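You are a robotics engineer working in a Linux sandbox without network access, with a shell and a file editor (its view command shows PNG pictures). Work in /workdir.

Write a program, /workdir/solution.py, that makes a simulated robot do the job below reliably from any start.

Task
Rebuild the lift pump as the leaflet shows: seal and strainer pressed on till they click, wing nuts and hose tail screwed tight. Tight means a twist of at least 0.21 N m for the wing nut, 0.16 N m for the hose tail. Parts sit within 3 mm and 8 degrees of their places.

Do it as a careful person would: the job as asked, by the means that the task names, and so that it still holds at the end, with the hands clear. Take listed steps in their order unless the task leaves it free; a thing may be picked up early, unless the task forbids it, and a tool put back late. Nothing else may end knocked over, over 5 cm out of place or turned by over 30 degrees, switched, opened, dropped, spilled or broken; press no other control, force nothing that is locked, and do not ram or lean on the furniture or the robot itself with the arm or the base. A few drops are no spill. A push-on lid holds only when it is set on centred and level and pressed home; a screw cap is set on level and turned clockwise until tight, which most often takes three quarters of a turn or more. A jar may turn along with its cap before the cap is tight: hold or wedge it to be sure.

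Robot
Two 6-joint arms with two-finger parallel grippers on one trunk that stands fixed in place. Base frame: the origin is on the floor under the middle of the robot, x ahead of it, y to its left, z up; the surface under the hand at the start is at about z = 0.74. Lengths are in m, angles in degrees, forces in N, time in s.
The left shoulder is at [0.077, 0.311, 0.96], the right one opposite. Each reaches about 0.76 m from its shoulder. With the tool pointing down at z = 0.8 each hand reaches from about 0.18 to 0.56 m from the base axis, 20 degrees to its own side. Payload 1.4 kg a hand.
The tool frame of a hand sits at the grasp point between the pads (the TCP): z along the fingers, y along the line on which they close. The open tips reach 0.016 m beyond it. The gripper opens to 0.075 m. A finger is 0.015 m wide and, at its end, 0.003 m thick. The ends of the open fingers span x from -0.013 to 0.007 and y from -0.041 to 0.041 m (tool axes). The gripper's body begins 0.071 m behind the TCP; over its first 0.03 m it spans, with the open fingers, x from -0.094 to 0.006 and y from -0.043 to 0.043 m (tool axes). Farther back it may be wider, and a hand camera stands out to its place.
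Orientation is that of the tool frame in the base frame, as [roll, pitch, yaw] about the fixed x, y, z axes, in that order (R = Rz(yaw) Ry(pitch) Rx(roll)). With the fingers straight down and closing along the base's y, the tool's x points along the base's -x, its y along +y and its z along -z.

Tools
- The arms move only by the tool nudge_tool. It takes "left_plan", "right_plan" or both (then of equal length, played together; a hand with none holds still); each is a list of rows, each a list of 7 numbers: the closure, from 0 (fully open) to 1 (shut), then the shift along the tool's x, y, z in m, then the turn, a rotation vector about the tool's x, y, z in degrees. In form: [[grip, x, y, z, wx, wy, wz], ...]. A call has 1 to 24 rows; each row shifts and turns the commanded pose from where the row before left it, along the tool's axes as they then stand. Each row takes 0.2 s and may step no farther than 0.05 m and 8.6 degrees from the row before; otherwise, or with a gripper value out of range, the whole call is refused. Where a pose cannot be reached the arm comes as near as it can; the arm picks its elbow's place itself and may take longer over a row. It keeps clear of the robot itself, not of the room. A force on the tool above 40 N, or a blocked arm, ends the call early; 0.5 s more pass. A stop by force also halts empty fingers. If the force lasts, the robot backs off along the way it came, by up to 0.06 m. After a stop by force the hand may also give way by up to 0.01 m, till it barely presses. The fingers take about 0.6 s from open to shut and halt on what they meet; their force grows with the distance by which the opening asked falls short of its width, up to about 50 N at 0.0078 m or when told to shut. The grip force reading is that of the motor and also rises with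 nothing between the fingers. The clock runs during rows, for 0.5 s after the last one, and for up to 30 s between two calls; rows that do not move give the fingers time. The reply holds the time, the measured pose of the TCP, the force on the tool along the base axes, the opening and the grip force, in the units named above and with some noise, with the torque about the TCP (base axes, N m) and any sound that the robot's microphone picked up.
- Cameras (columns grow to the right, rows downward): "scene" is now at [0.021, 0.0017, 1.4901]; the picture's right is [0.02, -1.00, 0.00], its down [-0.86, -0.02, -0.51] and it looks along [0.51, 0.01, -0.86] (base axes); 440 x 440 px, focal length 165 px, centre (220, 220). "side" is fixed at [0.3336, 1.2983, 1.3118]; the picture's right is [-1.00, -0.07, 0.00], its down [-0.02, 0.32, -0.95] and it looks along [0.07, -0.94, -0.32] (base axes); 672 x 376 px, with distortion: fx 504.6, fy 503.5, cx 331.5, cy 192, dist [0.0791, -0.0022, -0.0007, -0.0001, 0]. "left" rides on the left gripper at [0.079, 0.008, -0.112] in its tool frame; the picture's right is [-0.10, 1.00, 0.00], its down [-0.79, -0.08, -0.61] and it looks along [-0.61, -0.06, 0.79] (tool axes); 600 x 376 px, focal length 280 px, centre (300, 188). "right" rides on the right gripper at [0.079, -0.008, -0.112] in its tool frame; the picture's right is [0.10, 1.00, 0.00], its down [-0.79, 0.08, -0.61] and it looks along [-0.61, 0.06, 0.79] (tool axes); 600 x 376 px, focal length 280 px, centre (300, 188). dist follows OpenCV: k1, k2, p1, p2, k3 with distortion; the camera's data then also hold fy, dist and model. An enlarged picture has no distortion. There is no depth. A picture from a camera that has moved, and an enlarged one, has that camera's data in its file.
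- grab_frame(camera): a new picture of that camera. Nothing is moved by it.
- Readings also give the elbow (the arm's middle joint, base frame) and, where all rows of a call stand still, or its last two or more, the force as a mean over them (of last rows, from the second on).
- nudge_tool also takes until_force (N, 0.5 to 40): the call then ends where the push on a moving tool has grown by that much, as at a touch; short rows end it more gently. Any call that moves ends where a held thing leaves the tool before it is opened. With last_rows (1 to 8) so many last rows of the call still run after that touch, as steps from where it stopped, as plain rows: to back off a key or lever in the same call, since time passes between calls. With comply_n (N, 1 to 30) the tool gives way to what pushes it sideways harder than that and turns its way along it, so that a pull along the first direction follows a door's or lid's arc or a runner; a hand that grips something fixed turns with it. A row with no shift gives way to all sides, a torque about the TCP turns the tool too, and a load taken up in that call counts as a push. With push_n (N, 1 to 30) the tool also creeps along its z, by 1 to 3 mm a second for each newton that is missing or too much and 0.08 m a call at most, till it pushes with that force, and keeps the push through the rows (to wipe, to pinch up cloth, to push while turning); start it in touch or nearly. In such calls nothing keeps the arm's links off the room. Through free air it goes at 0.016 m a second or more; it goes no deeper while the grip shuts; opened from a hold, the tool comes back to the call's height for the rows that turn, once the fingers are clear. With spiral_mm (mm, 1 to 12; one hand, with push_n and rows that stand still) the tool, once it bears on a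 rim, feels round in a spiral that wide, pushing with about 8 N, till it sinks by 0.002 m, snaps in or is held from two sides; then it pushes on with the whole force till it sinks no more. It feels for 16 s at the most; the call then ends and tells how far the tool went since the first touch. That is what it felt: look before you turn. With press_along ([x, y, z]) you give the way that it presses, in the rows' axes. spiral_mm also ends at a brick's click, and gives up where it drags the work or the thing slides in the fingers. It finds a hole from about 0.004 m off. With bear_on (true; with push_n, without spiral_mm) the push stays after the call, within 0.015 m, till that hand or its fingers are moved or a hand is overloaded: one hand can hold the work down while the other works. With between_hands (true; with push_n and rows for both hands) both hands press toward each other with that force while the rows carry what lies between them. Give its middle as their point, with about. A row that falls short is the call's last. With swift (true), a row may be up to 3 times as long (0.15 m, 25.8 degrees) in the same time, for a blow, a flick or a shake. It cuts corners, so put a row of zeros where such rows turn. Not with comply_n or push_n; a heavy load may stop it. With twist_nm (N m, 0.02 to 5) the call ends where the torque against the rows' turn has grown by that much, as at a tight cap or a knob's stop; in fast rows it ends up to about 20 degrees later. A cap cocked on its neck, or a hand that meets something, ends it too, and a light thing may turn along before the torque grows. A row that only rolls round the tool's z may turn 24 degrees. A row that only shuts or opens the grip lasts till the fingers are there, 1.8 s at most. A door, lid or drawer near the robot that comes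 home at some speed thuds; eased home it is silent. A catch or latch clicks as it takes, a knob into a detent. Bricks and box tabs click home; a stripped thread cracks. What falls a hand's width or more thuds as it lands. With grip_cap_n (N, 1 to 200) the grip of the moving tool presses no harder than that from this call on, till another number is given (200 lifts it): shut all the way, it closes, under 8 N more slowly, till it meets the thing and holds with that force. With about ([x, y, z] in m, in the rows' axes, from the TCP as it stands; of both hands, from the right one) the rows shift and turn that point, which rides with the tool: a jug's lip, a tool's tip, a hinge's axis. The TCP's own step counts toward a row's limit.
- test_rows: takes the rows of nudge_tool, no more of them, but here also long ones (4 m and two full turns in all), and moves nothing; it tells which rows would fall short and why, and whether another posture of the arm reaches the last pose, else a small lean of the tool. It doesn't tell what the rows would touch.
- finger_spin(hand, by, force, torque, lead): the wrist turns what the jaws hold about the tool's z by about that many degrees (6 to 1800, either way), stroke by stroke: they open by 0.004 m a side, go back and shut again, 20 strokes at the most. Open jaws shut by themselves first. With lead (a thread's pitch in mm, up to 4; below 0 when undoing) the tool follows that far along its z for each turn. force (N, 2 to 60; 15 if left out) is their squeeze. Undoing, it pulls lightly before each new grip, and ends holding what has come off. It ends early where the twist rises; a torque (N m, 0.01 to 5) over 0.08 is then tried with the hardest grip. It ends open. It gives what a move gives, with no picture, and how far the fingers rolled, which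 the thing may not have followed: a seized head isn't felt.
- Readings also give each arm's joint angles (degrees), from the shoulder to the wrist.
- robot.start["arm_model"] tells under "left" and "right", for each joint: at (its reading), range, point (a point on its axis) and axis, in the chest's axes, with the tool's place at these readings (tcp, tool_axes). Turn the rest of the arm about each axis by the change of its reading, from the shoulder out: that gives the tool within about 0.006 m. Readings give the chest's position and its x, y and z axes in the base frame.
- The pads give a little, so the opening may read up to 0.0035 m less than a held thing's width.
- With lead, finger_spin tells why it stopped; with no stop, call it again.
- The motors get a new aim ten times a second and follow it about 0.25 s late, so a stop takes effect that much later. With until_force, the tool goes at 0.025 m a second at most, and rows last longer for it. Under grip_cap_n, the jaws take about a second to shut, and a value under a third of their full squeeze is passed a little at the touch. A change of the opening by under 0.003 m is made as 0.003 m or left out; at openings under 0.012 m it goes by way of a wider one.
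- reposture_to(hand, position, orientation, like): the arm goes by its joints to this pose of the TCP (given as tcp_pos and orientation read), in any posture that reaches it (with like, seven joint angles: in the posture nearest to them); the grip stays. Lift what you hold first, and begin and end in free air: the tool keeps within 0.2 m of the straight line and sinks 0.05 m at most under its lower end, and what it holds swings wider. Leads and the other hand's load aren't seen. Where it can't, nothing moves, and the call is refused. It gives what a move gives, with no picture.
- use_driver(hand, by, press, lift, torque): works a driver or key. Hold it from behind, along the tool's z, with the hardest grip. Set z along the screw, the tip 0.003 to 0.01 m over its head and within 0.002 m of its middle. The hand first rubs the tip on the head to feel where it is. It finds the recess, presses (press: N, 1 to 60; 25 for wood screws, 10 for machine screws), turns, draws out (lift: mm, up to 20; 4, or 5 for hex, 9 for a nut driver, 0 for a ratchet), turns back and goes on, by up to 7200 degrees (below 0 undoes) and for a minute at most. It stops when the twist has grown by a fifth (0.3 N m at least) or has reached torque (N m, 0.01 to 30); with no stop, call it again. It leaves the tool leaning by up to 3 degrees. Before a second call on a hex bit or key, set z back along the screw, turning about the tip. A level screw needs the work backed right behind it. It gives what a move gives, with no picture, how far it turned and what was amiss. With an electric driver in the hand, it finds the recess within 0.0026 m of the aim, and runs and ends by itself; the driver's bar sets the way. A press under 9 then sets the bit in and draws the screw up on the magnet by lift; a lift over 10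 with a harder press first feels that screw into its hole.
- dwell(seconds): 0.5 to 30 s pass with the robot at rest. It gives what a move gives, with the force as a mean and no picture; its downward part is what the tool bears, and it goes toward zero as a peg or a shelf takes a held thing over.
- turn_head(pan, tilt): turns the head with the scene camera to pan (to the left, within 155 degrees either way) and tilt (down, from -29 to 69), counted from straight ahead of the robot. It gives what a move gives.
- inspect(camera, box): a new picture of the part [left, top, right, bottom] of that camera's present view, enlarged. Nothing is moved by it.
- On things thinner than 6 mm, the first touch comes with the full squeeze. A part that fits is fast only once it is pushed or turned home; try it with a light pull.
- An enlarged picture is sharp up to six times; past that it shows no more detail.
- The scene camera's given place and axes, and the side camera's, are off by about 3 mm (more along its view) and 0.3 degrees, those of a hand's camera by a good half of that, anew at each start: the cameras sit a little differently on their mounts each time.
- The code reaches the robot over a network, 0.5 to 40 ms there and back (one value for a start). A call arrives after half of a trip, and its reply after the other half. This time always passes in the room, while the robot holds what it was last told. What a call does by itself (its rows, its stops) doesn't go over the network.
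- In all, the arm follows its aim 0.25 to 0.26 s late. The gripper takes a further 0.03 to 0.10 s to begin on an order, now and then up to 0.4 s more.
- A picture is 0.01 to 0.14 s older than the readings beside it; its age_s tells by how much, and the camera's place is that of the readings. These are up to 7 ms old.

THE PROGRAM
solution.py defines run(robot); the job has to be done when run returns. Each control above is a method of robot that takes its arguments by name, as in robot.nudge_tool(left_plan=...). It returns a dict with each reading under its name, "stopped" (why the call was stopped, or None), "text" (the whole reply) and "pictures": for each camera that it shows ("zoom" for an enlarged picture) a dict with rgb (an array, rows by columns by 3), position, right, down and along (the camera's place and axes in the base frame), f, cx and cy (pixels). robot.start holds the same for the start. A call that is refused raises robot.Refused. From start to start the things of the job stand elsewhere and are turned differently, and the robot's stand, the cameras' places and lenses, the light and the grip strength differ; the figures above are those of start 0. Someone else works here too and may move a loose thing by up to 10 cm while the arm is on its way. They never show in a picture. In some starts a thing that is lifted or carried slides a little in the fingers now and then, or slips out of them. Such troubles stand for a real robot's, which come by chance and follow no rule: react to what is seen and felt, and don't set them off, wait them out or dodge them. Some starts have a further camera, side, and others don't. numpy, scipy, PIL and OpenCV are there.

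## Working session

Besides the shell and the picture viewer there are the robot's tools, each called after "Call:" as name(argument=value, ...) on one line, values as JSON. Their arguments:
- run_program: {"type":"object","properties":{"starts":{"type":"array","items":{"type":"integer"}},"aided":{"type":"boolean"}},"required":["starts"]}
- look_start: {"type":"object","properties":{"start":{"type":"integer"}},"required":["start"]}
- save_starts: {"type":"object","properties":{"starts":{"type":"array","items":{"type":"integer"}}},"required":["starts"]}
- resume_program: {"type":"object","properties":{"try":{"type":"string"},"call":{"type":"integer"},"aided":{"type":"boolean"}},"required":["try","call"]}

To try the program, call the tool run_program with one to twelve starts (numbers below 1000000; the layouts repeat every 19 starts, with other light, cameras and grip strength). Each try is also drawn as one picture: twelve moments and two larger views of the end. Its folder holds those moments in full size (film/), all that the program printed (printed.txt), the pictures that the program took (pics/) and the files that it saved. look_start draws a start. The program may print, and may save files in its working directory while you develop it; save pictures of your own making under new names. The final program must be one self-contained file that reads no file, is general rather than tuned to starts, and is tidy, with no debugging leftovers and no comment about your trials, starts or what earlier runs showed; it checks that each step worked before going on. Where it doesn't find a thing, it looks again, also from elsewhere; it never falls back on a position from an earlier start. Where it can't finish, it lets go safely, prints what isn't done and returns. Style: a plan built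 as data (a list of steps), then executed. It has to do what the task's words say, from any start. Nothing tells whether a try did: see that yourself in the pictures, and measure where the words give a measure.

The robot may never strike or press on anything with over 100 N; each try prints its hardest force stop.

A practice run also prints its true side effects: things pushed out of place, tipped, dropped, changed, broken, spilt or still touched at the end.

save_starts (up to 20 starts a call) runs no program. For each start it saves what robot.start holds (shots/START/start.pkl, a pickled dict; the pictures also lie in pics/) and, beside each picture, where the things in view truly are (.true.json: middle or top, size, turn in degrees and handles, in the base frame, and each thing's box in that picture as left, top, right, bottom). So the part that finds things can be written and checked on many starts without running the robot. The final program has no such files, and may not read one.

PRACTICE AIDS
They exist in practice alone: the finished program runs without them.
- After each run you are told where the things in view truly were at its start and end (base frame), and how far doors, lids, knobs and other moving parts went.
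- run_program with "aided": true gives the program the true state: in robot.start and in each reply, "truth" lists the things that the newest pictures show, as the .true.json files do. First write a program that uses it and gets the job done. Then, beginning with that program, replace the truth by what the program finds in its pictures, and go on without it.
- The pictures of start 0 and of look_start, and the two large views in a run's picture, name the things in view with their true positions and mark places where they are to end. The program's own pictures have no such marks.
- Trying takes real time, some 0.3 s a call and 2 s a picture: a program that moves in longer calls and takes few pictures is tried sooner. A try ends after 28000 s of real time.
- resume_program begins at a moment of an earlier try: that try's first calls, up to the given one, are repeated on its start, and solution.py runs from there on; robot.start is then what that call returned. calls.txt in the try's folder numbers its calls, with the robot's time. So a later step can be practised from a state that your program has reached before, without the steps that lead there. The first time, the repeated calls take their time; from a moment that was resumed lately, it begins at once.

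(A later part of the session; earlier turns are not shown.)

```bash
cd /workdir; cat dev/vis.py dev/arm.py
```

```text
# ---------------------------------------------------------------- pictures and model fitting

class Picture:
    """An image with its pinhole model; at is the camera's pose, and wood the colour that the board has in it."""

    def __init__(self, shot, at, wood=None):
        self.f, self.c, self.at, self.wood = shot['f'], np.array([shot['cx'], shot['cy']]) - 0.5, at, wood
        self.smooth = cv2.GaussianBlur(shot['rgb'].astype(np.float32), (0, 0), 0.8)

    @property
    def size(self):
        return np.array(self.smooth.shape[1::-1])

    def but(self, **changes):
        twin = copy.copy(self)
        vars(twin).update(changes)
        return twin

    def shrunk(self, k):
        w, h = self.size // k
        small = cv2.resize(self.smooth[:h * k, :w * k], (w, h), interpolation=cv2.INTER_AREA)
        return self.but(f=self.f / k, c=(self.c + 0.5) / k - 0.5, smooth=small)

    def cut(self, point, radius):
        """The part of it that shows a ball."""
        middle, half = np.clip(self.project(point), 0, self.size), 1.2 * radius * self.scale(point) + 12
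        low, high = np.maximum(middle - half, 0).astype(int), (middle + half).astype(int)
        return self.but(c=self.c - low, smooth=self.smooth[low[1]:high[1], low[0]:high[0]])

    def scale(self, point):
        return self.f / max(self.local(point)[2], 50)

    def local(self, X):
        return (X - self.at[:3, 3]) @ self.at[:3, :3]

    def project(self, X):
        X = self.local(X)
        return self.f * X[..., :2] / np.maximum(X[..., 2:], 1.0) + self.c

    def ray(self, uv):
        return (uv - self.c) / self.f @ self.at[:3, :2].T + self.at[:3, 2]

    def on_level(self, uv, z):
        """The points at the height z that the pixels uv show."""
        ray = self.ray(uv)
        return self.at[:3, 3] + ray * (z - self.at[2, 3]) / np.minimum(ray[..., 2:], -0.05)

    def contains(self, X, margin=3):
        uv = self.project(X)
        return (self.local(X)[..., 2] > 30) & np.all((uv > margin) & (uv < self.size - 1 - margin), -1)

    def sample(self, uv):
        uv = uv.astype(np.float32)
        return cv2.remap(self.smooth, uv[..., 0], uv[..., 1], cv2.INTER_LINEAR, borderMode=cv2.BORDER_REPLICATE)

    def tint(self, rgb):
        """Red and blue against green, counted from the wood's."""
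        level = np.log((rgb + 4) / (self.wood + 4))
        return level[..., ::2] - level[..., 1:2]

    def hidden(self, X, others):
        hidden = np.zeros(len(X), bool)
        for shape, T in others:
            hidden |= shape.hides(X, self.at[:3, 3], T)
        return hidden

    def silhouette(self, part, T):
        """Pixels of a grid over a part, and which of them it covers."""
        middle = apply(T, part.middle)
        steps = np.linspace(-1.25, 1.25, 27) * part.radius * self.scale(middle)
        uv = self.project(middle) + grid(steps, steps).reshape(-1, 2)
        return uv, self.hidden(self.at[:3, 3] + 2000 * self.ray(uv), [(part.shape, T)])

    def outline(self, shape, T, others=(), spacing=7):
        """The shape's visible edge points (own frame) and their normals in the image."""
        eye = (inv(T) @ self.at)[:3, 3]
        P, D = shape.visible_edges(eye, max(0.4, spacing * norm(eye) / self.f), lambda P: self.contains(apply(T, P)))
        free = ~self.hidden(apply(T, P), others)
        P, D = P[free], D[free]
        t = unit(self.project(apply(T, P + 0.01 * D)) - self.project(apply(T, P)))
        return P, t[:, ::-1] * [-1, 1]

    def edges_near(self, uv, n, reach):
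        """Offsets along the normals n, and strengths, of the three best edges within reach."""
        s = np.arange(-reach - 2, reach + 3)
        line = uv[:, None] + s[:, None] * n[:, None]
        side = 1.5 * (n[:, ::-1] * [-1, 1])[:, None]
        colour = (self.sample(line) + self.sample(line + side) + self.sample(line - side)) / 3
        slope = norm(colour[:, 2:] - colour[:, :-2]) / 2
        a, b, c = slope[:, :-2], slope[:, 1:-1], slope[:, 2:]
        peak = np.where((b > a) & (b >= c), b, 0)
        offset = s[2:-2] + 0.5 * (a - c) / np.minimum(a - 2 * b + c, -1e-6)
        best = np.argsort(-peak * np.exp(-0.5 * (s[2:-2] / reach) ** 2), 1)[:, :3]
        level = np.take_along_axis(norm(colour[:, 2:-2]), best, 1)
        return np.take_along_axis(offset, best, 1), np.take_along_axis(peak, best, 1) / (1.5 + 0.012 * level)

    def responses(self):
        """Edge response across eight directions."""
        gy, gx = np.gradient(np.log(cv2.GaussianBlur(self.smooth, (0, 0), 0.7) + 25), axis=(0, 1))
        xx, xy, yy = (gx * gx).sum(2), (gx * gy).sum(2), (gy * gy).sum(2)
        maps = []
        for a in np.arange(8) * np.pi / 8:
            across = xx * np.cos(a) ** 2 + 2 * xy * np.cos(a) * np.sin(a) + yy * np.sin(a) ** 2
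            m = np.maximum(across / (xx + yy + 1e-9) - 0.4, 0) ** 2 / 0.36 * np.tanh(np.sqrt(xx + yy) / 0.07)
            maps.append(cv2.GaussianBlur(m, (0, 0), 0.8))
        maps = np.array(maps)
        return maps - maps.mean(0)


def search(picture, shape, guesses, reach, others=(), paint=None, covered=None):
    """Slide each guessed pose over the picture by up to reach pixels; (score, pose, guess), best first.

    The score counts edges and, if given, the values of the image paint at the pixels covered(pose).
    """
    r = int(reach) + 1
    maps = [*picture.responses(), np.zeros(picture.size[::-1]) if paint is None else paint]
    windows = np.lib.stride_tricks.sliding_window_view(np.pad(maps, ((0, 0), (r, r), (r, r))), (2 * r + 1,) * 2, (1, 2))

    def total(layer, uv):
        u, v = np.clip(np.round(uv), 0, picture.size - 1).astype(int).T
        return windows[layer, v, u].sum(0)

    found = []
    for T in guesses:
        P, n = picture.outline(shape, T, others, spacing=3)
        if len(P) < 8:
            continue
        direction = np.round(np.arctan2(n[:, 1], n[:, 0]) / (np.pi / 8)).astype(int) % 8
        score = total(direction, picture.project(apply(T, P))) / (len(P) + 10)
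        if paint is not None:
            score += total(8, covered(T))
        v, u = np.unravel_index(score.argmax(), score.shape)
        centre = picture.project(apply(T, P.mean(0)))
        a, b = picture.ray(centre), picture.ray(centre + (u - r, v - r))
        swing = moved(picture.at, np.r_[0, 0, 0, unit(np.cross(a, b)) * angle_between(a, b)]) @ inv(picture.at)
        found.append((score[v, u], swing @ T, T))
    return sorted(found, key=lambda x: -x[0])


class Fit:
    """Result of fit(): the pose, what the pictures tell about it, and how well they agree."""

    def __init__(self, T, info=np.zeros((6, 6)), share=0.0, count=0):
        self.T, self.info, self.share, self.count = T, info, share, count


def fit(pictures, shape, T, mean, cov, others=(), reaches=(12, 8, 5, 3, 3)):
    """Pose of shape from its edges in the pictures, from T on, under a Gaussian prior."""
    prior = np.linalg.inv(cov)
    info, share, count = np.zeros((6, 6)), 0.0, 0
    for reach in reaches:
        seen = []
        for picture in pictures:
            P, n = picture.outline(shape, T, others)
            if len(P):
                uv = picture.project(apply(T, P))
                offset, strength = picture.edges_near(uv, n, reach)
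                seen.append((picture, P, n, (uv * n).sum(1)[:, None] + offset, strength))
        count = sum(len(s[1]) for s in seen)
        if count < 12:
            return Fit(mean)
        for width in np.array([0.6, 0.45, 0.33, 0.25]) * reach:
            info, pull, agree = np.zeros((6, 6)), np.zeros(6), 0.0
            for picture, P, n, target, strength in seen:
                X = apply(T, P)
                miss = target - (picture.project(X) * n).sum(1)[:, None]
                weight = np.tanh(strength / 2) ** 2 / (1 + (miss / width) ** 2) ** 2
                best = weight.argmax(1)[:, None]
                miss, weight = np.take_along_axis(miss, best, 1)[:, 0], np.take_along_axis(weight, best, 1)[:, 0]
                C = picture.local(X)
                g = (picture.f / C[:, 2:] * np.c_[n, -(n * C[:, :2]).sum(1) / C[:, 2]]) @ picture.at[:3, :3].T
                J = np.c_[g, np.radians(np.cross(X - T[:3, 3], g))]
                trust = 1 / (1.0 + len(P) / 100)
                info += trust * (J.T * weight) @ J
                pull += trust * (J.T * weight) @ miss
                agree += weight.sum()
            T = moved(T, np.linalg.solve(info + prior, pull + prior @ gap(T, mean)))
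            share = agree / count
    return Fit(T, info, share, count)


def spread(shift, turn, R=np.eye(3)):
    """Covariance of a pose from standard deviations along and about the axes R."""
    cov = np.zeros((6, 6))
    cov[:3, :3] = R @ np.diag(np.square(np.ones(3) * shift)) @ R.T
    cov[3:, 3:] = R @ np.diag(np.square(np.ones(3) * turn)) @ R.T
    return cov


# ---------------------------------------------------------------- one arm, calibrated by its own camera

FULL_OPENING, HARD = 75.0, 200.0
FRICTION = np.array([0.15, 0.33, 0.25, 0.2, 0.22, 0.22])
STIFFNESS = np.array([70, 70, 70, 14, 10, 10.0])
ELBOW_KNEES = np.array([66, 56, 46])
# What parts the true pose from the reading: joint offsets, sag under weight, backlash, the stand, the
# camera's mount, a rest that holds only near the present posture, and a drift as the elbow stretches.
ERROR_MEAN = np.r_[[0] * 6, 0, 0.02, 0, 0.3, 0.6, 0, -0.15, -0.04, -0.01, -0.03, -0.06, -0.06, [0] * 27]
ERROR_SPREAD = np.r_[1, 1, 1, 3.5, 2, 2, 0, 0.06, 0.1, 0.3, 0.6, 0.8, [0.04] * 6, 14, 7, 5, 0.7, 1, 0.7,
                     [1.6] * 3, [0.2] * 3, [0.45] * 3, [0.08] * 3, [0.25, 0.15, 0.06] * 3]
MOUNT, REST = slice(24, 30), slice(30, 36)


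class Trouble(Exception):
    """A step that went otherwise than planned."""


class Stopped(Trouble):
    """A move that ended early."""


class Arm:
    """Poses given to it and told by it are the true ones of the fingers, in the bench's frame."""

    def __init__(self, robot, hand):
        self.robot, self.hand = robot, hand
        self.chain = Chain(robot.start, hand)
        self.view = robot.start['pictures'][hand]
        self.lens = inv(read_pose(robot.start, hand)) @ camera_pose(self.view)
        self.error, self.cov = ERROR_MEAN.copy(), np.diag(ERROR_SPREAD ** 2)
        self.q = self.aim = self.chain.inverse(read_pose(robot.start, hand))
        self.way, self.trim = np.zeros(6), np.zeros(6)
        self.closure, self.cap, self.adrift = 0.0, HARD, False
        self.wood, self.held, self.heard = None, None, ''
        self.note(robot.start)

    def tool(self, q=None, error=None):
        q, error = self.q if q is None else q, self.error if error is None else error
        offset, sag, slack, stand, _, rest = error[:36].reshape(6, 6)
        T = self.chain.forward(q + offset + sag * self.chain.load(q + offset) + slack * self.way)
        T = moved(self.chain.base, stand) @ inv(self.chain.base) @ T @ moved(np.eye(4), rest)
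        return shifted(T, np.maximum(ELBOW_KNEES - q[2], 0) @ error[36:].reshape(3, 3))

    def mount(self, error=None):
        return moved(np.eye(4), (self.error if error is None else error)[MOUNT]) @ self.lens

    def camera(self, error=None):
        return self.tool(None, error) @ self.mount(error)

    def rough_joints(self, T, rounds=1):
        """Joint readings for one tool pose or an array of them, but for sag and backlash."""
        offset, _, _, stand, _, rest = self.error[:36].reshape(6, 6)
        level = self.chain.base @ inv(moved(self.chain.base, stand))
        T, drift = T @ inv(moved(np.eye(4), rest)), np.zeros(np.shape(T))
        for _ in range(rounds + 1):
            q = self.chain.inverse(level @ (T - drift)) - offset
            drift[..., :3, 3] = np.maximum(ELBOW_KNEES - q[..., 2:3], 0) @ self.error[36:].reshape(3, 3)
            if not drift.any():
                break
        return q

    def joints(self, T, way=None):
        offset, sag, slack = self.error[:18].reshape(3, 6)
        q = self.rough_joints(T, 6)
        if np.isnan(q).any():
            raise Trouble('a pose is out of reach')
        return q - sag * self.chain.load(q + offset) - slack * (self.way if way is None else way)

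    def note(self, reply):
        """Take in the readings of a reply."""
        q = self.chain.inverse(read_pose(reply, self.hand))
        decay = np.ones(len(self.error))
        decay[REST] = np.exp(-norm(q - self.q) / 25)
        self.error = self.error * decay
        self.cov = self.cov * np.outer(decay, decay) + np.diag((1 - decay ** 2) * ERROR_SPREAD ** 2)
        self.q, self.opening = q, reply[self.hand + '_opening'] * 1000
        self.twist = reply[self.hand + '_wrist_torque'][2]
        self.heard += str(reply.get('heard') or '')
        return reply

    def rows(self, path, pace):
        """Rows that lead the motors' aim through path: joint angles, or a number for a new opening."""
        rows, limit = [], np.array([49.5, 8.55]) * pace
        for goal in path:
            if np.isscalar(goal):
                self.closure, goal = float(np.clip(1 - goal / FULL_OPENING, 0, 1)), self.aim
            for count in range(1, 200):
                poses = [self.chain.forward(q) for q in np.linspace(self.aim, goal, count + 1)]
                steps = np.array([gap(np.eye(4), inv(a) @ b) for a, b in zip(poses, poses[1:])]).round(5)
                if (norm(steps.reshape(-1, 2, 3)) < limit).all() and np.abs(goal - self.aim).max() < 14 * pace * count:
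                    break
            rows += [[self.closure, *(step[:3] / 1000).tolist(), *step[3:].tolist()] for step in steps]
            self.way, self.aim = np.clip(self.way + (goal - self.aim) / FRICTION, -1, 1), goal
        return rows

    def run(self, path, pace=1.0, squeeze=None, **options):
        """Aim the motors along path at a pace of up to 3; squeeze sets the grip's limit in N."""
        rows = self.rows(path, pace)
        if pace > 1:
            options['swift'] = True
        if squeeze not in (None, self.cap):
            options['grip_cap_n'] = self.cap = squeeze
        for first in range(0, len(rows), 24):
            reply = self.note(self.robot.nudge_tool(**{self.hand + '_plan': rows[first:first + 24]}, **options))
            if reply['stopped'] or 'short' in reply['text']:
                self.aim, self.adrift = self.q, True
                raise Stopped(reply['stopped'] or 'the arm fell short')

    def regain(self):
        """In free air: make the motors' aim known again after a call that ended early."""
        if self.adrift:
            T = self.chain.forward(self.aim)
            self.note(self.robot.reposture_to(
                hand=self.hand, position=(T[:3, 3] / 1000).tolist(),
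                orientation=Rotation.from_matrix(T[:3, :3]).as_euler('xyz', degrees=True).tolist()))
            self.adrift = False

    def ahead(self, path):
        """The aims that bring the joints through path, ahead of it by what friction takes."""
        way, q, aims = self.way, self.q, []
        for goal in path:
            if not np.isscalar(goal):
                way, q = np.clip(way + (goal - q) / FRICTION, -1, 1), goal
                goal = goal + FRICTION * way
            aims.append(goal)
        return aims

    def follow(self, path, pace=1.0):
        """Bring the joints through path and come to rest gently."""
        last = path[-1] - [self.q, *path][-2]
        size = np.abs(last).max()
        brakes = [path[-1] - last * short / size for short in (1.3, 0.4) if size > 1.5 * short]
        self.run(self.ahead([*path[:-1], *brakes, path[-1]]), pace)

    def glide(self, T, step=25.0):
        """Go to T in a straight line."""
        start = self.tool()
        d = gap(start, T)
        count = int(max(norm(d[:3]) / step, norm(d[3:]) / 8)) + 1
        self.follow([self.joints(moved(start, d * i / count)) for i in range(1, count + 1)])

    def settle(self, T, within=0.7, tries=3):
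        """Come down on T, each joint from one side, again and again till the tool is within so many mm."""
        drop = self.joints(T) - self.joints(shifted(T, 8 * EZ))
        way = np.where(np.abs(drop) > 0.1, np.sign(drop), 1)
        run_up = way * np.maximum(np.abs(drop), (0.6, 0.9, 0.9, 0.9, 0.9, 0.9))
        for _ in range(tries):
            goal = self.joints(T, way)
            aim = goal + (FRICTION + self.trim) * way
            self.run([aim - run_up * share - 2 * FRICTION * way * (share == 1) for share in (1, 1, 0.6, 0.3, 0)])
            self.trim = np.clip(self.trim + 0.4 * (goal - self.q) * way, -0.3, 0.4)
            if norm(gap(self.tool(), T)[:3] * (1, 1, 0.5)) < within:
                break

    def lead(self, force):
        """How far the aim must lead the joints for the tool to exert a force."""
        here = self.chain.forward(self.q)
        J = np.array([gap(here, self.chain.forward(self.q + d))[:3] / 0.01 for d in 0.01 * np.eye(6)])
        return np.degrees(J @ np.degrees(force) / 1000 / STIFFNESS)

    def lower(self, depth):
        """Move the motors' aim straight down, gently."""
        T = self.tool()
        lag, count = self.aim - self.joints(T), int(abs(depth) / 3) + 2
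        self.run([lag + self.joints(shifted(T, -depth * EZ * i / count)) for i in range(1, count + 1)])

    def grip(self, opening, squeeze=HARD):
        self.run([opening], squeeze=squeeze)

    def look(self, point=None, radius=0.0):
        """A picture by the hand's camera, enlarged to a ball round point if one is given."""
        here = Picture(self.view, self.camera())
        half = 0 if point is None else np.clip(radius * here.f / max(here.local(point)[2], 60), 31, 188)
        if point is None or half == 188:
            shot = self.robot.grab_frame(camera=self.hand)['pictures'][self.hand]
        else:
            half = half * here.size / here.size[1]
            middle = np.clip(here.project(point), half, here.size - half)
            box = np.round(np.r_[middle - half, middle + half]).astype(int).tolist()
            shot = self.robot.inspect(camera=self.hand, box=box)['pictures']['zoom']
        self.q = self.chain.inverse(camera_pose(shot) @ inv(self.lens))
        return Picture(shot, self.camera(), self.wood)

    def learn(self, pictures, shape, T, place, others=(), least=0.4):
        """Correct the arm's errors by pictures of a shape known to be at T; place(error) is the camera's pose."""
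        at = place(self.error)
        pictures = [picture.but(at=at) for picture in pictures]

        def seeming(error):
            return gap(T, at @ inv(place(error)) @ T)

        H = np.array([seeming(self.error + d) / 0.01 for d in 0.01 * np.eye(len(self.error))]).T
        widest = min(pictures, key=lambda picture: picture.f)
        surprise = np.zeros(len(self.error))
        surprise[REST] = 5, 5, 5, 0.5, 0.5, 0.5
        for cov, needed in ((self.cov, least), (self.cov + np.diag(surprise ** 2), least + 0.1)):
            S = H @ cov @ H.T + spread(0.02, 0.005)
            doubt = np.sqrt(np.trace(S[:3, :3])) * widest.f / norm(T[:3, 3] - at[:3, 3])
            guess = T
            if doubt > 3:
                rolls = (0,) if doubt < 20 else (-6, -4, -2, 0, 2, 4, 6)
                guesses = [moved(T, np.r_[0, 0, 0, at[:3, 2] * a]) for a in rolls]
                found = search(widest.shrunk(3), shape, guesses, min(doubt, 27), others)
                guess = fit([widest], shape, found[0][1], T, S, others, (8, 5, 3)).T if found else T
            result = fit(pictures, shape, guess, T, S, others, (8, 5, 3, 3))
            d, weight = gap(T, result.T), np.linalg.inv(S)
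            if result.share > needed and d @ weight @ d < 50:
                gain = cov @ H.T @ weight
                for _ in range(3):
                    self.error = self.error + gain @ (d - seeming(self.error))
                self.cov = cov - gain @ (S - np.linalg.inv(result.info + weight)) @ gain.T
                return True
        return False
```

```bash
cd /workdir; cat dev/plan.py dev/find.py
```

```text
# ---------------------------------------------------------------- the bench, and ways to move things on it

HOVER = 45.0
DETOUR = 12.0


class Thing:
    """A part at a pose: on the bench, or (with its grasp) in the frame of the tool that holds it."""

    def __init__(self, part, T, grasp=None):
        self.part, self.T, self.grasp = part, T, grasp

    @property
    def middle(self):
        return apply(self.T, self.part.middle)


class Bench:
    """Where the kit, the parts and the clutter are."""

    CELL = 5
    MAP = grid(range(130, 801, CELL), range(-480, 481, CELL), [TABLE_TOP])[:, :, 0]
    FIXED = [(solid, solid.edges(1e4 * EX, 50.0)[0][:, 2].max()) for solid in BOARD.solids + POSTS.solids + PUMP.solids[:5]]

    def __init__(self, board):
        self.board, self.loose, self.built, self.mishaps = board, [], [], []
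        self.table_tint = np.zeros(2)
        self.table, self.open_ground = np.ones(self.MAP.shape[:2]), np.full(self.MAP.shape[:2], 999.0)

    def map_table(self, picture):
        """Find the table's front edge, and the clutter: whatever large thing hides the table, the kit apart."""
        P = self.MAP.reshape(-1, 3)
        tint = picture.tint(picture.sample(picture.project(self.MAP)))
        kit = picture.hidden(P - EZ, [(KIT, self.board)]).reshape(tint.shape[:2])
        beside = ndimage.distance_transform_edt(~kit) * self.CELL
        self.table_tint = np.median(tint[(beside > 15) & (beside < 50)], 0)
        clear = (beside < 12) | (norm(tint - self.table_tint) < 0.13)
        table = np.maximum.accumulate(ndimage.binary_opening(clear, iterations=2), axis=0)
        covered = ndimage.binary_closing(np.pad(table & ~clear, 3, 'edge'))[3:-3, 3:-3]
        core = ndimage.distance_transform_edt(covered) * self.CELL > 42
        if core.any():
            clutter = ndimage.binary_dilation(core, iterations=17, mask=covered)
            self.open_ground = (ndimage.distance_transform_edt(~clutter) - ndimage.distance_transform_edt(clutter)) * self.CELL
        unseen = picture.hidden(P, [(STAND, np.eye(4))]).reshape(table.shape).any(1).sum() + 4
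        table[:unseen] = table[unseen]
        self.table = ndimage.median_filter(table.astype(float), (1, 21))

    def look_up(self, chart, P, **options):
        return ndimage.map_coordinates(chart, (P - self.MAP[0, 0])[:, :2].T / self.CELL, order=1, **options)

    def on_table(self, P):
        return self.look_up(self.table, P) > 0.5

    def from_clutter(self, P):
        """How far the places under the points P are from the foot of the clutter."""
        return self.look_up(self.open_ground, P, mode='nearest')

    def move_board(self, board):
        for thing in self.built:
            thing.T = board @ inv(self.board) @ thing.T
        self.board = board

    def ground(self, P):
        """Height of the table, the board or what is fixed on it, under the points P."""
        P = apply(inv(self.board), np.atleast_2d(P))
        height = np.full(len(P), TABLE_TOP)
        for solid, top in self.FIXED:
            P[:, 2] = top - 0.1
            height = np.where(solid.distance(P) < 0, np.maximum(height, BOARD_TOP + top), height)
        return height

    def gaps(self, P, r=0.0, things=()):
        """The gaps between balls of radius r at P and the table, the kit or the things."""
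        gaps = P[:, 2] - TABLE_TOP
        low = P[:, 2] - r < BOARD_TOP + 35
        shapes = [(BOARD, self.board, low), (POSTS, self.board, low),
                  (PUMP, self.board, norm(P - apply(self.board, 40 * EZ)) - r < 115)]
        shapes += [(thing.part.shape, thing.T, norm(P - thing.middle) - r < thing.part.radius + 25) for thing in things]
        for shape, at, near in shapes:
            if near.any():
                gaps[near] = np.minimum(gaps[near], shape.distance(apply(inv(at), P[near])))
        return gaps - r

    def clearance(self, balls, T, but=None):
        """The least gap between balls that ride on T and anything else; clutter is taken to rise like a steep heap."""
        P, r = apply(T, balls[:, :3]), balls[:, 3]
        clutter = 0.55 * (P[:, 2] - TABLE_TOP) + 0.84 * self.from_clutter(P) - 5
        things = [thing for thing in self.loose + self.built if thing is not but]
        return min(self.gaps(P, r, things).min(), (np.minimum(STAND.distance(P), clutter) - r).min())

    def route(self, arm, goal, balls):
        """Joint angles from where the arm is to goal, lifted at the shoulder as far as is needed."""
        ends = [(T[:3, 3], self.clearance(balls, T)) for T in (arm.tool(), arm.tool(goal))]
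        best, best_path = -np.inf, None
        for lift in (0, 3, 6, 10, 15, 21, 28):
            corners = [arm.q, arm.q - lift * np.eye(6)[1], goal - lift * np.eye(6)[1], goal] if lift else [arm.q, goal]
            spare = np.inf
            for a, b in zip(corners, corners[1:]):
                for q in np.linspace(a, b, int(norm(b - a) / 5) + 2)[1:]:
                    T = arm.tool(q)
                    wanted = min(22, *[room + 0.25 * norm(T[:3, 3] - end) for end, room in ends])
                    spare = min(spare, self.clearance(balls, T) - wanted)
            if spare > -2:
                return corners[1:]
            if spare > best:
                best, best_path = spare, corners[1:]
        if best < -15:
            raise Trouble('no free way for the arm')
        return best_path

    def effort(self, arm, T):
        """How awkward tool poses are for the arm, or like ones that went wrong; infinite where out of reach."""
        q = arm.rough_joints(T)
        leeway = np.minimum(arm.chain.leeway(q), arm.chain.leeway(arm.rough_joints(pose(HOVER * EZ) @ T)))
        tilt = tool_tilt(T)
        cost = (((tilt - 15) / 22) ** 2 + (T[..., 2, 1] / 0.15) ** 2 + (np.maximum(0, 20 - leeway) / 8) ** 2
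                + (q[..., 5] / 70) ** 2 + ((q[..., 4] - 90) / 40) ** 2)
        for bad in self.mishaps:
            cost = cost + 4 * np.exp(-(norm(T[..., :3, 3] - bad[:3, 3]) / 60) ** 2 - (turn_between(T, bad) / 25) ** 2)
        return np.where((leeway > 4) & (np.abs(T[..., 2, 1]) < 0.6) & (tilt > -45) & (tilt < 80), cost, np.inf)

    def free_places(self, radius):
        """Flat spots where a thing of that radius can be set down."""
        P = grid(range(250, 521, 25), range(-225, 226, 25), [0]).reshape(-1, 3)
        rings = P[:, None] + [polar(r, a) for r in (0.5 * radius, radius + 8) for a in range(0, 360, 30)]
        heights = self.ground(rings.reshape(-1, 3)).reshape(len(P), -1)
        P[:, 2] = heights[:, 0]
        free = (np.ptp(heights, axis=1) < 1) & self.on_table(P - (radius + 50) * EX) & (self.from_clutter(P) > radius + 60)
        for thing in [*self.loose, Thing(COVER, self.board)]:
            free &= norm((P - thing.middle)[:, :2]) > radius + thing.part.radius + 25
        return P[free]


def tool_tilt(T):
    return np.degrees(np.arctan2(-T[..., 2, 0], -T[..., 2, 2]))


def turn_between(T, other):
    return np.degrees(np.arccos(np.clip(((T[..., :3, :3] * other[:3, :3]).sum((-1, -2)) - 1) / 2, -1, 1)))


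def cheapest(costs, count=400):
    """Indices of the finite costs, from the lowest up."""
    order = np.argsort(costs, axis=None)[:count]
    return [np.unravel_index(k, costs.shape) for k in order if np.isfinite(costs.flat[k])]


def approach_opening(grasp):
    return min(grasp.width + 16, FULL_OPENING)


def release_opening(grasp):
    return grasp.width + 7


SET_DOWN_TILTS = np.arange(-35, 66, 5)
Move = collections.namedtuple('Move', 'arm grasp start direct')


def set_down_costs(part, G):
    """For each of the tool poses G in the part's frame: what it costs to set the part down at each tool tilt."""
    ups = np.array([tool_pose((0, 0, 0), 0, tilt)[2, :3] for tilt in SET_DOWN_TILTS])
    up = np.einsum('gij,tj->gti', G[:, :3, :3], ups)
    room = (up * G[:, None, :3, 3]).sum(-1) + (ups @ HAND_CORNERS.T).min(-1) - (up @ part.points[::3].T).min(-1)
    return np.where(room > -1, part.upset(up) + 0.5 * np.maximum(0, 3 - room) ** 2, np.inf)


def choose(bench, arms, thing, goal, tilts, near=None):
    """The easiest Move: take thing so that it fits on goal with a tool tilt within tilts, or to set it down better."""
    part = thing.part
    G = np.array([grasp.T for grasp in part.grasps])
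    starts, ends = thing.T @ part.spins[:, None] @ G, goal @ part.spins[:, None] @ G
    take = np.array([bench.effort(arm, starts) for arm in arms]) + [(8 - grasp.margin) ** 2 / 9 for grasp in part.grasps]
    take[:, (starts[..., 2, :3] @ HAND_CORNERS.T).min(-1) + starts[..., 2, 3] < TABLE_TOP - 1] = np.inf
    if near is not None:
        take += turn_between(starts, near) / 20
    put = np.array([bench.effort(arm, ends) for arm in arms])
    put[:, (tool_tilt(ends) < tilts[0]) | (tool_tilt(ends) > tilts[1])] = np.inf
    detour = DETOUR + (set_down_costs(part, G) + ((SET_DOWN_TILTS - 15) / 22) ** 2).min(1)
    cramped = {}

    def weigh(costs, key, T, openings):
        """Add what lack of room costs, once; whether there was nothing to add."""
        if key in cramped:
            return True
        room = min(bench.clearance(hand_balls(opening), T, thing) for opening in openings)
        cramped[key] = np.inf if room < -1 else 2 * max(0, 2.5 - room) ** 2
        costs[key[1:]] += cramped[key]
        return not cramped[key]

    for _ in range(3000):
        total = take + np.minimum(put.min(1), detour)[:, None]
        a, s, g = np.unravel_index(total.argmin(), total.shape)
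        grasp, e = part.grasps[g], put[a, :, g].argmin()
        direct = put[a, e, g] < detour[g]
        if not np.isfinite(total[a, s, g]):
            break
        if not grasp.fits:
            take[:, :, g] = np.inf
        elif (weigh(take, ('take', a, s, g), starts[s, g], (approach_opening(grasp), grasp.width))
              and (not direct or weigh(put, ('put', a, e, g), ends[e, g], (release_opening(grasp), grasp.width)))):
            return Move(arms[a], grasp, starts[s, g], direct)
    raise Trouble('the %s cannot be got at' % part.name)


def set_down_pose(bench, arm):
    """A tool pose at which what the arm holds can be let go on a free spot, as upright as may be."""
    held, places = arm.held, bench.free_places(arm.held.part.radius)
    ahead = bearing(np.array([380, 0, 0]) - arm.chain.base[:3, 3])
    turns = np.array([[tool_pose((0, 0, 0), ahead + yaw, tilt) for tilt in SET_DOWN_TILTS] for yaw in range(-90, 91, 30)])
    T = np.array([[held.part.standing((R @ held.T)[:3, :3]) @ inv(held.T) for R in row] for row in turns])
    T = np.array([pose(place) @ T for place in places]).reshape(-1, *turns.shape)
    remote = norm((places[:, :2] - (370, 0)) / (80, 150)) ** 2
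    costs = bench.effort(arm, T) + set_down_costs(held.part, inv(held.T)[None])[0] + remote[:, None, None]
    for k in cheapest(costs, 1500):
        if bench.clearance(hand_balls(approach_opening(held.grasp)), T[k]) > -1 and bench.clearance(
                hand_balls(FULL_OPENING), shifted(T[k], 20 * EZ)) > 12:
            return T[k]
    raise Trouble('there is no place to set the %s down' % held.part.name)


def free_turn(bench, arm, seat, hold, opening):
    """The widest range of yaws, (low, high), through which the tool can go at seat @ spin(yaw) @ hold."""
    yaws = np.arange(-180, 180, 5) + bearing(seat[:3, 3] - arm.chain.base[:3, 3]) - bearing(np.cross((seat @ hold)[:3, 1], EZ))
    T = seat @ np.array([spin(yaw) for yaw in yaws]) @ hold
    free = np.minimum(arm.chain.leeway(arm.rough_joints(T)), arm.chain.leeway(arm.rough_joints(pose(30 * EZ) @ T))) > 4
    for k in np.flatnonzero(free):
        free[k] = bench.clearance(hand_balls(opening), T[k]) > 0.5
    runs, count = ndimage.label(free)
    if not count:
        return 0.0, 0.0
    yaws = yaws[runs == 1 + np.bincount(runs)[1:].argmax()]
    return yaws[0], yaws[-1]


# ---------------------------------------------------------------- finding things

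def overview(robot):
    """The scene camera's view of the table, put together from enlarged pieces."""
    wide = robot.grab_frame(camera='scene')['pictures']['scene']
    at, size, side, zoom = camera_pose(wide), np.array(wide['rgb'].shape[1::-1]), 88, 5
    corners = Picture(wide, at).project(grid((190, 800), (-480, 480), [TABLE_TOP]).reshape(-1, 3))
    low, high = np.clip([corners.min(0), corners.max(0)], 0, size).astype(int)
    count = np.minimum(np.ceil((high - low) / side).astype(int), size // side)
    left, top = np.minimum(low, size - side * count).tolist()

    def piece(u, v):
        rgb = robot.inspect(camera='scene', box=[u, v, u + side, v + side])['pictures']['zoom']['rgb']
        exposure = wide['rgb'][v:v + side, u:u + side].mean((0, 1)) / (rgb.mean((0, 1)) + 0.01)
        return cv2.resize(rgb, (zoom * side, zoom * side)) * exposure

    rgb = np.vstack([np.hstack([piece(left + side * i, top + side * j) for i in range(count[0])]) for j in range(count[1])])
    return Picture(dict(rgb=rgb, f=zoom * wide['f'], cx=zoom * (wide['cx'] - left), cy=zoom * (wide['cy'] - top)), at)


def find_board(picture, others):
    """The kit's pose in the overview."""
    guesses = [pose((x, 0, BOARD_TOP)) @ spin(a) for x in (340, 440, 540) for a in (-12, -6, 0, 6, 12)]
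    fits = []
    for _, T, guess in search(picture.shrunk(4), KIT, guesses, 36)[:3]:
        T = pose(picture.on_level(picture.project(T[:3, 3]), BOARD_TOP), guess[:3, :3])
        fits.append(fit([picture], KIT, T, T, spread((20, 20, 5), (0.5, 0.5, 5)), others, (24, 16, 10, 6, 4, 3)))
    best = max(fits, key=lambda result: result.share, default=None)
    if best is None or best.share < 0.4:
        raise Trouble('the kit is not to be seen')
    return best.T


def wood_colour(picture, board, others=()):
    X = apply(board, grid(range(-115, 116, 10), range(-280, 281, 10), [0]).reshape(-1, 3))
    X = X[picture.contains(X) & ~picture.hidden(X, [(PUMP, board), *others])]
    return np.median(picture.sample(picture.project(X)[None])[0], 0)


def likeness(bench, picture, part, others):
    """How much each pixel has the part's colour and not the ground's; nothing where other things are known to be."""
    tint, shade = picture.tint(picture.smooth), np.log((picture.smooth[..., 1] + 4) / (picture.wood[1] + 4))
    ground = 3.3
    for end in (np.array([0.27, -0.22]), bench.table_tint):
        along = np.clip(tint @ end / (end @ end), 0, 1.1)
        ground = np.minimum(ground, norm(tint - along[..., None] * end) / 0.045)
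    like = 0.5 + 0.5 * np.tanh((ground ** 2 - norm((tint - part.tint) / part.tint_spread) ** 2) / 4)
    like *= np.clip(0.5 + 4 * np.minimum(shade - part.shades[0], part.shades[1] - shade), 0, 1)
    v, u = np.nonzero(like > 0.05)
    X = picture.on_level(np.c_[u, v], TABLE_TOP)
    known = np.zeros(like.shape, np.uint8)
    known[v, u] = ~bench.on_table(X - 10 * EX) | picture.hidden(X, others) | (bench.from_clutter(X) < 3)
    return np.where(cv2.dilate(known, np.ones((3, 3))), 0, like).astype(np.float32)


def may_lean(bench, part, T):
    ring = bench.ground([apply(T, part.middle) + polar(part.radius + 3, a) for a in range(0, 360, 20)])
    return np.ptp(ring) > 1


def touch_down(bench, part, T, eye):
    """T slid along the line of sight till the part just touches what it lies on."""
    slides = np.arange(-12, 12.1, 0.75)[:, None] * unit(apply(T, part.middle) - eye)
    P = apply(T, part.points[::2]) + slides[:, None]
    gaps = bench.gaps(P.reshape(-1, 3)).reshape(len(slides), -1).min(1)
    return shifted(T, slides[(np.abs(gaps) + 0.1 * norm(slides)).argmin()])


def ways_to_lie(bench, picture, part, pixel):
    """Poses that a part may have whose middle shows at the pixel."""
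    def lying(R, level):
        T = shifted(part.standing(R), level * EZ)
        middle = apply(T, part.middle)
        return shifted(T, picture.on_level(pixel, middle[2]) - middle)

    rests = [rot(EZ * yaw) @ rot(EX * tilt) for tilt in part.rests for yaw in range(0, 360 if tilt % 180 else part.period, 15)]
    middle = picture.on_level(pixel, TABLE_TOP + 15)
    ring = np.array([polar(part.radius + 3, a) for a in range(0, 360, 20)])
    heights = bench.ground(middle + np.vstack([ring, 0.4 * ring, 0 * EZ]))
    poses = [lying(R, level) for level in np.unique(heights) for R in rests]
    if np.ptp(heights) > 5:
        edge = np.cross(unit((heights[:len(ring)] > heights.min()) @ ring + 1e-6 * EX), EZ)
        poses += [lying(rot(edge * lean) @ R, heights.min()) for lean in range(15, int(1500 / part.radius), 15) for R in rests]
    return poses


def read_marks(picture, part, T):
    """Of the poses that show the same outline as T, the one that the impeller's flat or the strainer's slots bear out."""
    def brightness(at, P):
        return np.log(picture.sample(picture.project(apply(at, P))[None])[0].sum(1) + 12)

    if part is IMPELLER:
        flat = grid((-1, 0, 1), [-3.5], [15]).reshape(-1, 3)
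        return max((T @ spin(a) for a in range(0, 360, 60)), key=lambda at: brightness(at, flat).sum())
    if part is STRAINER and abs(T[2, 2]) > 0.7:
        flip = turned(np.eye(4), part.middle, 180 * EX)
        T = T if T[2, 2] > 0 else T @ flip
        ring = np.abs(np.fft.rfft(brightness(T, [polar(10, a, 22) for a in range(0, 360, 5)])))
        return T if ring[12] > 3 * np.median(ring[8:17]) + 0.3 else T @ flip
    return T


class Sighting:
    """A pose of a part, with how well its edges (share) and its colour (overlap) bear it out."""

    def __init__(self, T, share=0.0, overlap=0.0, score=-1.0):
        self.T, self.share, self.overlap, self.score = T, share, overlap, score
        self.merit = share + overlap


def identify(bench, picture, part, guesses, reach, others):
    """The best Sighting of a part within reach (mm) of the guessed poses."""
    best, middle = Sighting(guesses[0]), apply(guesses[0], part.middle)
    if not picture.contains(middle):
        return best
    picture, scale = picture.cut(middle, 1.3 * part.radius + reach), picture.scale(middle)
    small = picture.shrunk(int(np.clip(round(part.radius * scale / 16), 1, 6)))
    like = likeness(bench, small, part, others)
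    paint, others = (1.35 * like - 0.35) / 300, [*others, (BOARD, bench.board)]
    reaches = [int(np.clip(r * scale, 3, 14)) for r in (2.5, 1.8, 1.2, 0.7, 0.5)]

    def covered(T):
        uv, inside = small.silhouette(part, T)
        return uv[inside]

    for _, T, guess in search(small, part.shape, guesses, reach * small.scale(middle), others, paint, covered)[:8]:
        start = apply(guess, part.middle)
        T = shifted(guess, picture.on_level(picture.project(apply(T, part.middle)), start[2]) - start)
        lean = 1 if abs(T[2, 2]) > 0.99 else 4
        if may_lean(bench, part, T):
            T = fit([picture], part.shape, T, T, spread((10, 10, 4), (15, 15, 30)), others, reaches[:4]).T
            T, lean = touch_down(bench, part, T, picture.at[:3, 3]), 5
        result = fit([picture], part.shape, T, T, spread((10, 10, 0.8), (lean, lean, 30)), others, reaches)
        uv, inside = small.silhouette(part, result.T)
        values = ndimage.map_coordinates(like, uv[:, ::-1].T, order=1)
        inside &= ~small.hidden(small.on_level(uv, apply(result.T, part.middle)[2]), others)
        overlap = values[inside].sum() / (inside.sum() + values[~inside].sum() + 5)
        score = (1.35 * values[inside] - 0.35).sum() / 300 + 0.5 * result.share * result.count / (result.count + 20)
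        if score > best.score:
            best = Sighting(result.T, result.share, overlap, score)
    return best


def blobs(bench, picture, part, others):
    """Pixels at which much of a part's colour is gathered, the strongest first."""
    scale = picture.scale(picture.on_level(picture.size / 2, BOARD_TOP))
    small = picture.shrunk(max(1, int(scale * 2.5)))
    radius = part.radius * scale * small.f / picture.f
    mass = cv2.GaussianBlur(likeness(bench, small, part, others), (0, 0), 0.55 * radius, borderType=cv2.BORDER_CONSTANT)
    v, u = np.nonzero((mass == ndimage.maximum_filter(mass, int(1.5 * radius))) & (mass > 0.06))
    return (np.c_[u, v][np.argsort(-mass[v, u])] - small.c) * picture.f / small.f + picture.c


def spot(bench, picture, part, others, pixels):
    """Sightings of a kind of part, lying in any way, at the pixels; the surest first."""
    found = [identify(bench, picture, part, ways_to_lie(bench, picture, part, pixel), 0.5 * part.radius, others)
             for pixel in pixels]
    return sorted((sighting for sighting in found if sighting.merit > 0.4), key=lambda sighting: -sighting.merit)


def trace(picture, part, guesses, reach, doubt, others):
    """The best Fit of a part's edges alone, within reach (mm) of the guessed poses."""
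    middle = apply(guesses[0], part.middle)
    small = picture.shrunk(int(np.clip(picture.scale(middle) / 2.5, 1, 4)))
    found = search(small, part.shape, guesses, reach * small.scale(middle), others)[:3]
    fits = [fit([picture], part.shape, T, guess, doubt, others) for _, T, guess in found]
    return max(fits, key=lambda result: result.share * result.count / (result.count + 20), default=Fit(guesses[0]))
```

```bash
cd /workdir; sed -n 1,290p dev/job.py
```

```text
# ---------------------------------------------------------------- the plan

# Heights of the part's foot over the board: where it first meets the pump (entry), below which it is surely on
# (caught), where the hand lets go (release) and where it ends (seat). press: the fingertips' opening to press it
# home with; click: it has to click; twist: the torque to screw it tight with, about twice the least that is asked.
Step = collections.namedtuple('Step', 'part place entry caught release seat press click twist', defaults=(0, False, 0))

PLAN = [
    Step(SEAL, (0, 0), 79, 76, 61, 56.4, press=12, click=True),
    Step(IMPELLER, (0, 0), 79, 76.5, 73, 64.7, press=9),
    Step(GASKET, (0, 0), STUD_TOP, 81, 69, 66.2),
    Step(COVER, (0, 0), STUD_TOP, 81, 71, 70),
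    *[Step(NUT, polar(STUD_CIRCLE, a)[:2], STUD_TOP, 84.8, 83.5, 76.5, twist=0.42) for a in STUDS],
    Step(STRAINER, (0, 0), 93.5, 90.5, 85.5, 83.5, press=8, click=True),
    Step(POPPET, OUTLET, 84.1, 80, 66, 60),
    Step(TAIL, OUTLET, 98, 83.4, 82, 76.4, twist=0.35),
]

TRIES = 8
TURNING_OPENING = 42


# ---------------------------------------------------------------- moving and looking

class Crew:
    """Both arms and the cameras at the bench."""

    def __init__(self, robot):
        self.robot, self.arms = robot, [Arm(robot, hand) for hand in ('left', 'right')]
        self.bench = self.scene_fix = self.scene_eye = None
        self.todo, self.runners_up = list(PLAN), []

    def balls(self, arm):
        balls = hand_balls(round(arm.opening))
        if arm.held:
            points = apply(arm.held.T, arm.held.part.points[::5])
            balls = np.vstack([balls, np.c_[points, np.zeros(len(points))]])
        return balls

    def parking(self, arm):
        side = np.sign(arm.chain.base[1, 3])
        return tool_pose((290, side * 370, 985), side * 17, 15)

    def is_parked(self, arm):
        return norm(gap(arm.tool(), self.parking(arm))) < 30

    def park(self, *arms):
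        for arm in arms:
            if not self.is_parked(arm):
                self.swing(arm, self.parking(arm))

    def swing(self, arm, T):
        """Take the hand to T through free air; the turret arrives slowly, for it has play."""
        arm.regain()
        goal = arm.joints(T)
        short = np.eye(6)[0] * np.clip(goal[0] - arm.q[0], -1, 1)
        way = self.bench.route(arm, goal - short, self.balls(arm)) if self.bench else [goal - short]
        arm.follow([*way, goal - short, goal - short / 2, goal])

    def travel(self, arm, T):
        self.park(*[other for other in self.arms if other is not arm])
        try:
            self.swing(arm, T)
        except Trouble:
            self.bench.mishaps.append(T)
            raise

    def rise(self, arm, opening=None):
        """Go straight up, letting go first if an opening is given."""
        if opening:
            arm.grip(opening)
            arm.held = None
        arm.regain()
        arm.glide(shifted(arm.tool(), (HOVER - 5) * EZ))

    def occluders(self, arm):
        """What may hide things from the arm's camera."""
        tool = arm.tool()
        others = [(hand_shape(arm.opening), tool), (STAND, np.eye(4))]
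        others += [(thing.part.shape, thing.T) for thing in self.bench.built]
        return others + ([(arm.held.part.shape, tool @ arm.held.T)] if arm.held else [])

    def sight_kit(self, arm, wide=False):
        """Correct the arm's idea of its place by a look at the pump, and if wide at the whole board."""
        pump = apply(self.bench.board, 45 * EZ)
        pictures = [arm.look()] if wide else []
        if not wide or pictures[0].contains(pump, 30):
            pictures.append(arm.look(pump, 75))
        return arm.learn(pictures, KIT, self.bench.board, arm.camera, self.occluders(arm))

    def viewpoint(self, arm, point, yaw, tilt, distance):
        """The tool pose from which the camera sees point just beyond the fingertips."""
        camera = tool_pose((0, 0, 0), yaw, tilt) @ arm.lens
        return tool_pose(point - distance * camera[:3, :3] @ unit(np.array([0, -0.33, 1])) - camera[:3, 3], yaw, tilt)

    def calibrate(self, arm):
        """Learn where the arm's camera and fingers truly are, from the fingers and the pump as it sees them."""
        target = apply(self.bench.board, 50 * EZ)
        ahead = bearing(target - arm.chain.base[:3, 3])
        side, good = np.sign(arm.chain.base[1, 3]), 0
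        for turn, tilt, distance in [(0, 15, 270), (-50, 30, 240), (0, 45, 260), (55, 15, 230), (-85, -5, 240),
                                     (20, 30, 250), (-25, 20, 250)]:
            T = self.viewpoint(arm, target, ahead + side * turn, tilt, distance)
            if arm.chain.leeway(arm.rough_joints(T)) < 2 or self.bench.clearance(self.balls(arm), T) < 20:
                continue
            self.travel(arm, T)
            if not good:
                arm.learn([arm.look(apply(arm.tool(), (0, 0, 2)), 36)], open_fingers(), np.eye(4), arm.mount)
            good += self.sight_kit(arm, wide=True)
            if good == 4:
                break
        if good < 3:
            raise Trouble('the %s camera does not find the pump' % arm.hand)
        arm.wood = wood_colour(arm.look(), self.bench.board, self.occluders(arm))

    def go_and_see(self, points):
        """Bring a hand's camera to where it has a clear view of the points; that arm."""
        bench, point, points = self.bench, points.mean(0), points[::len(points) // 40 + 1]
        blocks = [(BOARD, bench.board), (PUMP, bench.board), (STAND, np.eye(4))]
        blocks += [(thing.part.shape, thing.T) for thing in bench.built]
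        views = [(arm, self.viewpoint(arm, point, bearing(point - arm.chain.base[:3, 3]) + turn, tilt, 215))
                 for arm in self.arms for turn in range(-100, 101, 25) for tilt in range(-20, 51, 10)]
        costs = np.array([bench.effort(arm, T) + tool_tilt(T) / 15 + self.is_parked(arm) for arm, T in views])
        for k, in cheapest(costs):
            arm, T = views[k]
            hidden = [shape.hides(points, (T @ arm.lens)[:3, 3], at) for shape, at in blocks]
            costs[k] += 15 * np.any(hidden, 0).mean()
        for k, in cheapest(costs):
            arm, T = views[k]
            if bench.clearance(hand_balls(FULL_OPENING), T) > 15:
                if arm.opening < FULL_OPENING - 20:
                    arm.grip(FULL_OPENING)
                self.travel(arm, T)
                return arm
        raise Trouble('there is no view of that place')

    def survey(self):
        """Find the kit, the clutter and the parts that are still loose with the scene camera."""
        self.park(*self.arms)
        picture, bench = overview(self.robot), self.bench
        if bench:
            picture.at = self.scene_fix @ picture.at
        others = [(thing.part.shape, thing.T) for thing in bench.built] if bench else []
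        seen = find_board(picture, others)
        board = pose((*seen[:2, 3], BOARD_TOP), upright(seen)[:3, :3])
        if not bench:
            bench, self.scene_fix = Bench(board), board @ inv(seen)
            picture.at = self.scene_fix @ picture.at
        elif norm(gap(bench.board, board) * (1, 1, 0, 0, 0, 4)) > 2.5:
            bench.move_board(board)
        picture.wood = wood_colour(picture, bench.board)
        bench.map_table(picture)
        others += [(PUMP, bench.board), (STAND, np.eye(4))]
        self.bench, self.scene_eye, bench.loose, self.runners_up = bench, picture.at[:3, 3], [], []
        for part in PARTS:
            count = sum(step.part is part for step in self.todo)
            if count:
                pixels = blobs(bench, picture, part, others)[:count + 2]
                found = [Thing(part, sighting.T) for sighting in spot(bench, picture, part, others, pixels)]
                bench.loose += found[:count]
                self.runners_up += found[count:]
                others += [(part.shape, thing.T) for thing in found[:count]]

    def sight(self, arm, thing, reach, anyhow=False):
        """Find a loose thing anew within reach of its place: lying much as it did, or else anyhow."""
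        bench, part = self.bench, thing.part
        picture, others = arm.look(thing.middle, part.radius + reach), self.occluders(arm) + [(PUMP, bench.board)]
        found = [identify(bench, picture, part, [thing.T], min(reach, 10), others)]
        if anyhow:
            pixels = sorted(blobs(bench, picture, part, others)[:3], key=lambda uv: norm(uv - picture.project(thing.middle)))
            found += spot(bench, picture, part, others, pixels[:1])
        best = max(found, key=lambda sighting: sighting.score)
        if best.share < 0.2 or best.merit < 0.7:
            return False
        thing.T = read_marks(picture, part, best.T) if anyhow else best.T
        return True

    def sight_held(self, arm, slack=1.0):
        """Measure how the held part sits between the fingers; slack scales how far it is likely to have slid."""
        held = arm.held
        if arm.opening < 3:
            raise Trouble('the %s is not in the hand' % held.part.name)
        picture = arm.look(apply(arm.tool(), held.middle), held.part.radius + 8).but(at=arm.mount())
        spot, lever = held.grasp.spot, np.eye(6)
        lever[:3, 3:] = np.radians(np.cross(np.eye(3), held.T[:3, 3] - spot)).T
        for slack in (slack, 4):
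            doubt = spread((slack, 0.5, slack), (2, 3 * slack, 2)) + spread(0, (0, 0, 3 * slack), held.T[:3, :3])
            swings = np.arange(-2, 3) * 3 * slack if held.part.period > 15 else [0]
            guesses = [turned(held.T, spot, held.T[:3, 2] * a + EY * b) for a in swings for b in np.arange(-1, 2) * 4 * slack]
            result = trace(picture, held.part, guesses, 2 * slack, lever @ doubt @ lever.T, [(hand_shape(arm.opening), np.eye(4))])
            if result.share > 0.3:
                held.T = result.T
                return
        raise Trouble('the %s sits oddly in the hand' % held.part.name)

    def nooks(self):
        """Spots that cover the table for a search by hand, first those where the scene camera sees least."""
        bench = self.bench
        spots = grid(range(185, 700, 120), range(-350, 351, 140), [TABLE_TOP + 7]).reshape(-1, 3)
        P = bench.MAP[::2, ::2].reshape(-1, 3)
        P = P[bench.on_table(P) & (bench.from_clutter(P) > 0) & (P[:, 0] > 160)]
        P[:, 2] = bench.ground(P) + 5
        unseen = KIT.hides(P, self.scene_eye, bench.board) | STAND.hides(P, self.scene_eye)
        owner = norm(P[:, None] - spots).argmin(1)
        order = np.argsort(-np.bincount(owner, unseen + 0.001, len(spots)))
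        return [P[(owner == k) & (unseen | ~unseen[owner == k].any())] for k in order if (owner == k).any()]

    def candidates(self, part):
        """Things that may be the part: those known, those in a new overview, then those that a hand's camera turns up."""
        bench = self.bench
        yield from [thing for thing in bench.loose if thing.part is part]
        self.survey()
        yield from [thing for thing in bench.loose + self.runners_up if thing.part is part]
        for points in self.nooks():
            arm = self.go_and_see(points)
            picture = arm.look(points.mean(0), 110)
            others = self.occluders(arm) + [(PUMP, bench.board)] + [(thing.part.shape, thing.T) for thing in bench.loose]
            for sighting in spot(bench, picture, part, others, blobs(bench, picture, part, others)[:2]):
                if sighting.merit > 0.6:
                    yield Thing(part, sighting.T)

    def locate(self, part):
        """A loose part of that kind, seen from close by."""
        bench = self.bench
        for thing in self.candidates(part):
            bench.loose = [other for other in bench.loose if other is not thing]
            arm = self.go_and_see(apply(thing.T, part.points) + 2 * EZ)
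            self.sight_kit(arm, wide=True)
            if self.sight(arm, thing, 20, anyhow=True):
                bench.loose = [thing] + [other for other in bench.loose if norm(other.middle - thing.middle) > 12]
                return thing
        raise Trouble('no %s is to be found' % part.name)


# ---------------------------------------------------------------- the assembly

class Job(Crew):
    def seat(self, step, height=None):
        return self.bench.board @ pose((*step.place, height or step.seat))

    def reach_for(self, thing, step):
        """Bring an open hand over the thing, ready for the Move that is returned."""
        goal, tilts = self.seat(step, step.release), (5, 38) if step.twist else (-30, 75)
        move = choose(self.bench, self.arms, thing, goal, tilts)
        for _ in range(4):
            move.arm.grip(approach_opening(move.grasp))
            self.travel(move.arm, shifted(move.start, HOVER * EZ))
            if not self.sight(move.arm, thing, 8) and not self.sight(move.arm, thing, 20, anyhow=True):
                self.bench.mishaps.append(move.start)
                raise Trouble('the %s is not where it was' % thing.part.name)
            old, move = move, choose(self.bench, self.arms, thing, goal, tilts, near=move.start)
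            if move.arm is old.arm and move.grasp.width == old.grasp.width and norm(gap(old.start, move.start)) < 20:
                return move
        raise Trouble('the place of the %s stays in doubt' % thing.part.name)

    def take(self, thing, move):
        """Grip the thing from the hover above it and lift it."""
        arm, grasp, planned = move.arm, move.grasp, thing.middle
        arm.glide(shifted(move.start, 22 * EZ))
        arm.glide(move.start, step=8)
        self.sight(arm, thing, 4)
        start = shifted(move.start, np.clip(thing.middle - planned, -4, 4))
        if norm(gap(arm.tool(), start)[:3]) > 1.5:
            arm.glide(start)
        arm.grip(0)
        self.bench.mishaps.append(start)
        if not grasp.width - 6 < arm.opening < grasp.width + 4:
            raise Trouble('the fingers did not close on the %s as they should' % thing.part.name)
        arm.held = Thing(thing.part, inv(grasp.T), grasp)
        self.bench.loose.remove(thing)
        self.rise(arm)
        self.sight_held(arm, 2)
        self.bench.mishaps.pop()

    def set_down(self, arm):
        """Put what the arm holds on a free spot."""
        held, T = arm.held, set_down_pose(self.bench, arm)
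        self.travel(arm, shifted(T, 25 * EZ))
        self.sight_kit(arm, wide=True)
        arm.glide(T, step=6)
        arm.lower(2)
        self.bench.loose.insert(0, Thing(held.part, arm.tool() @ held.T))
        self.rise(arm, approach_opening(held.grasp))

    def fitting_pose(self, arm, step, like=None):
        """The tool pose at which the held part is on its place, to be let go: one near like, or the best; or None."""
        held, seat = arm.held, self.seat(step, step.release)
        spins = np.array([spin(a) for a in range(0, 360, 2)]) if step.twist or held.part.period == 15 else held.part.spins
```

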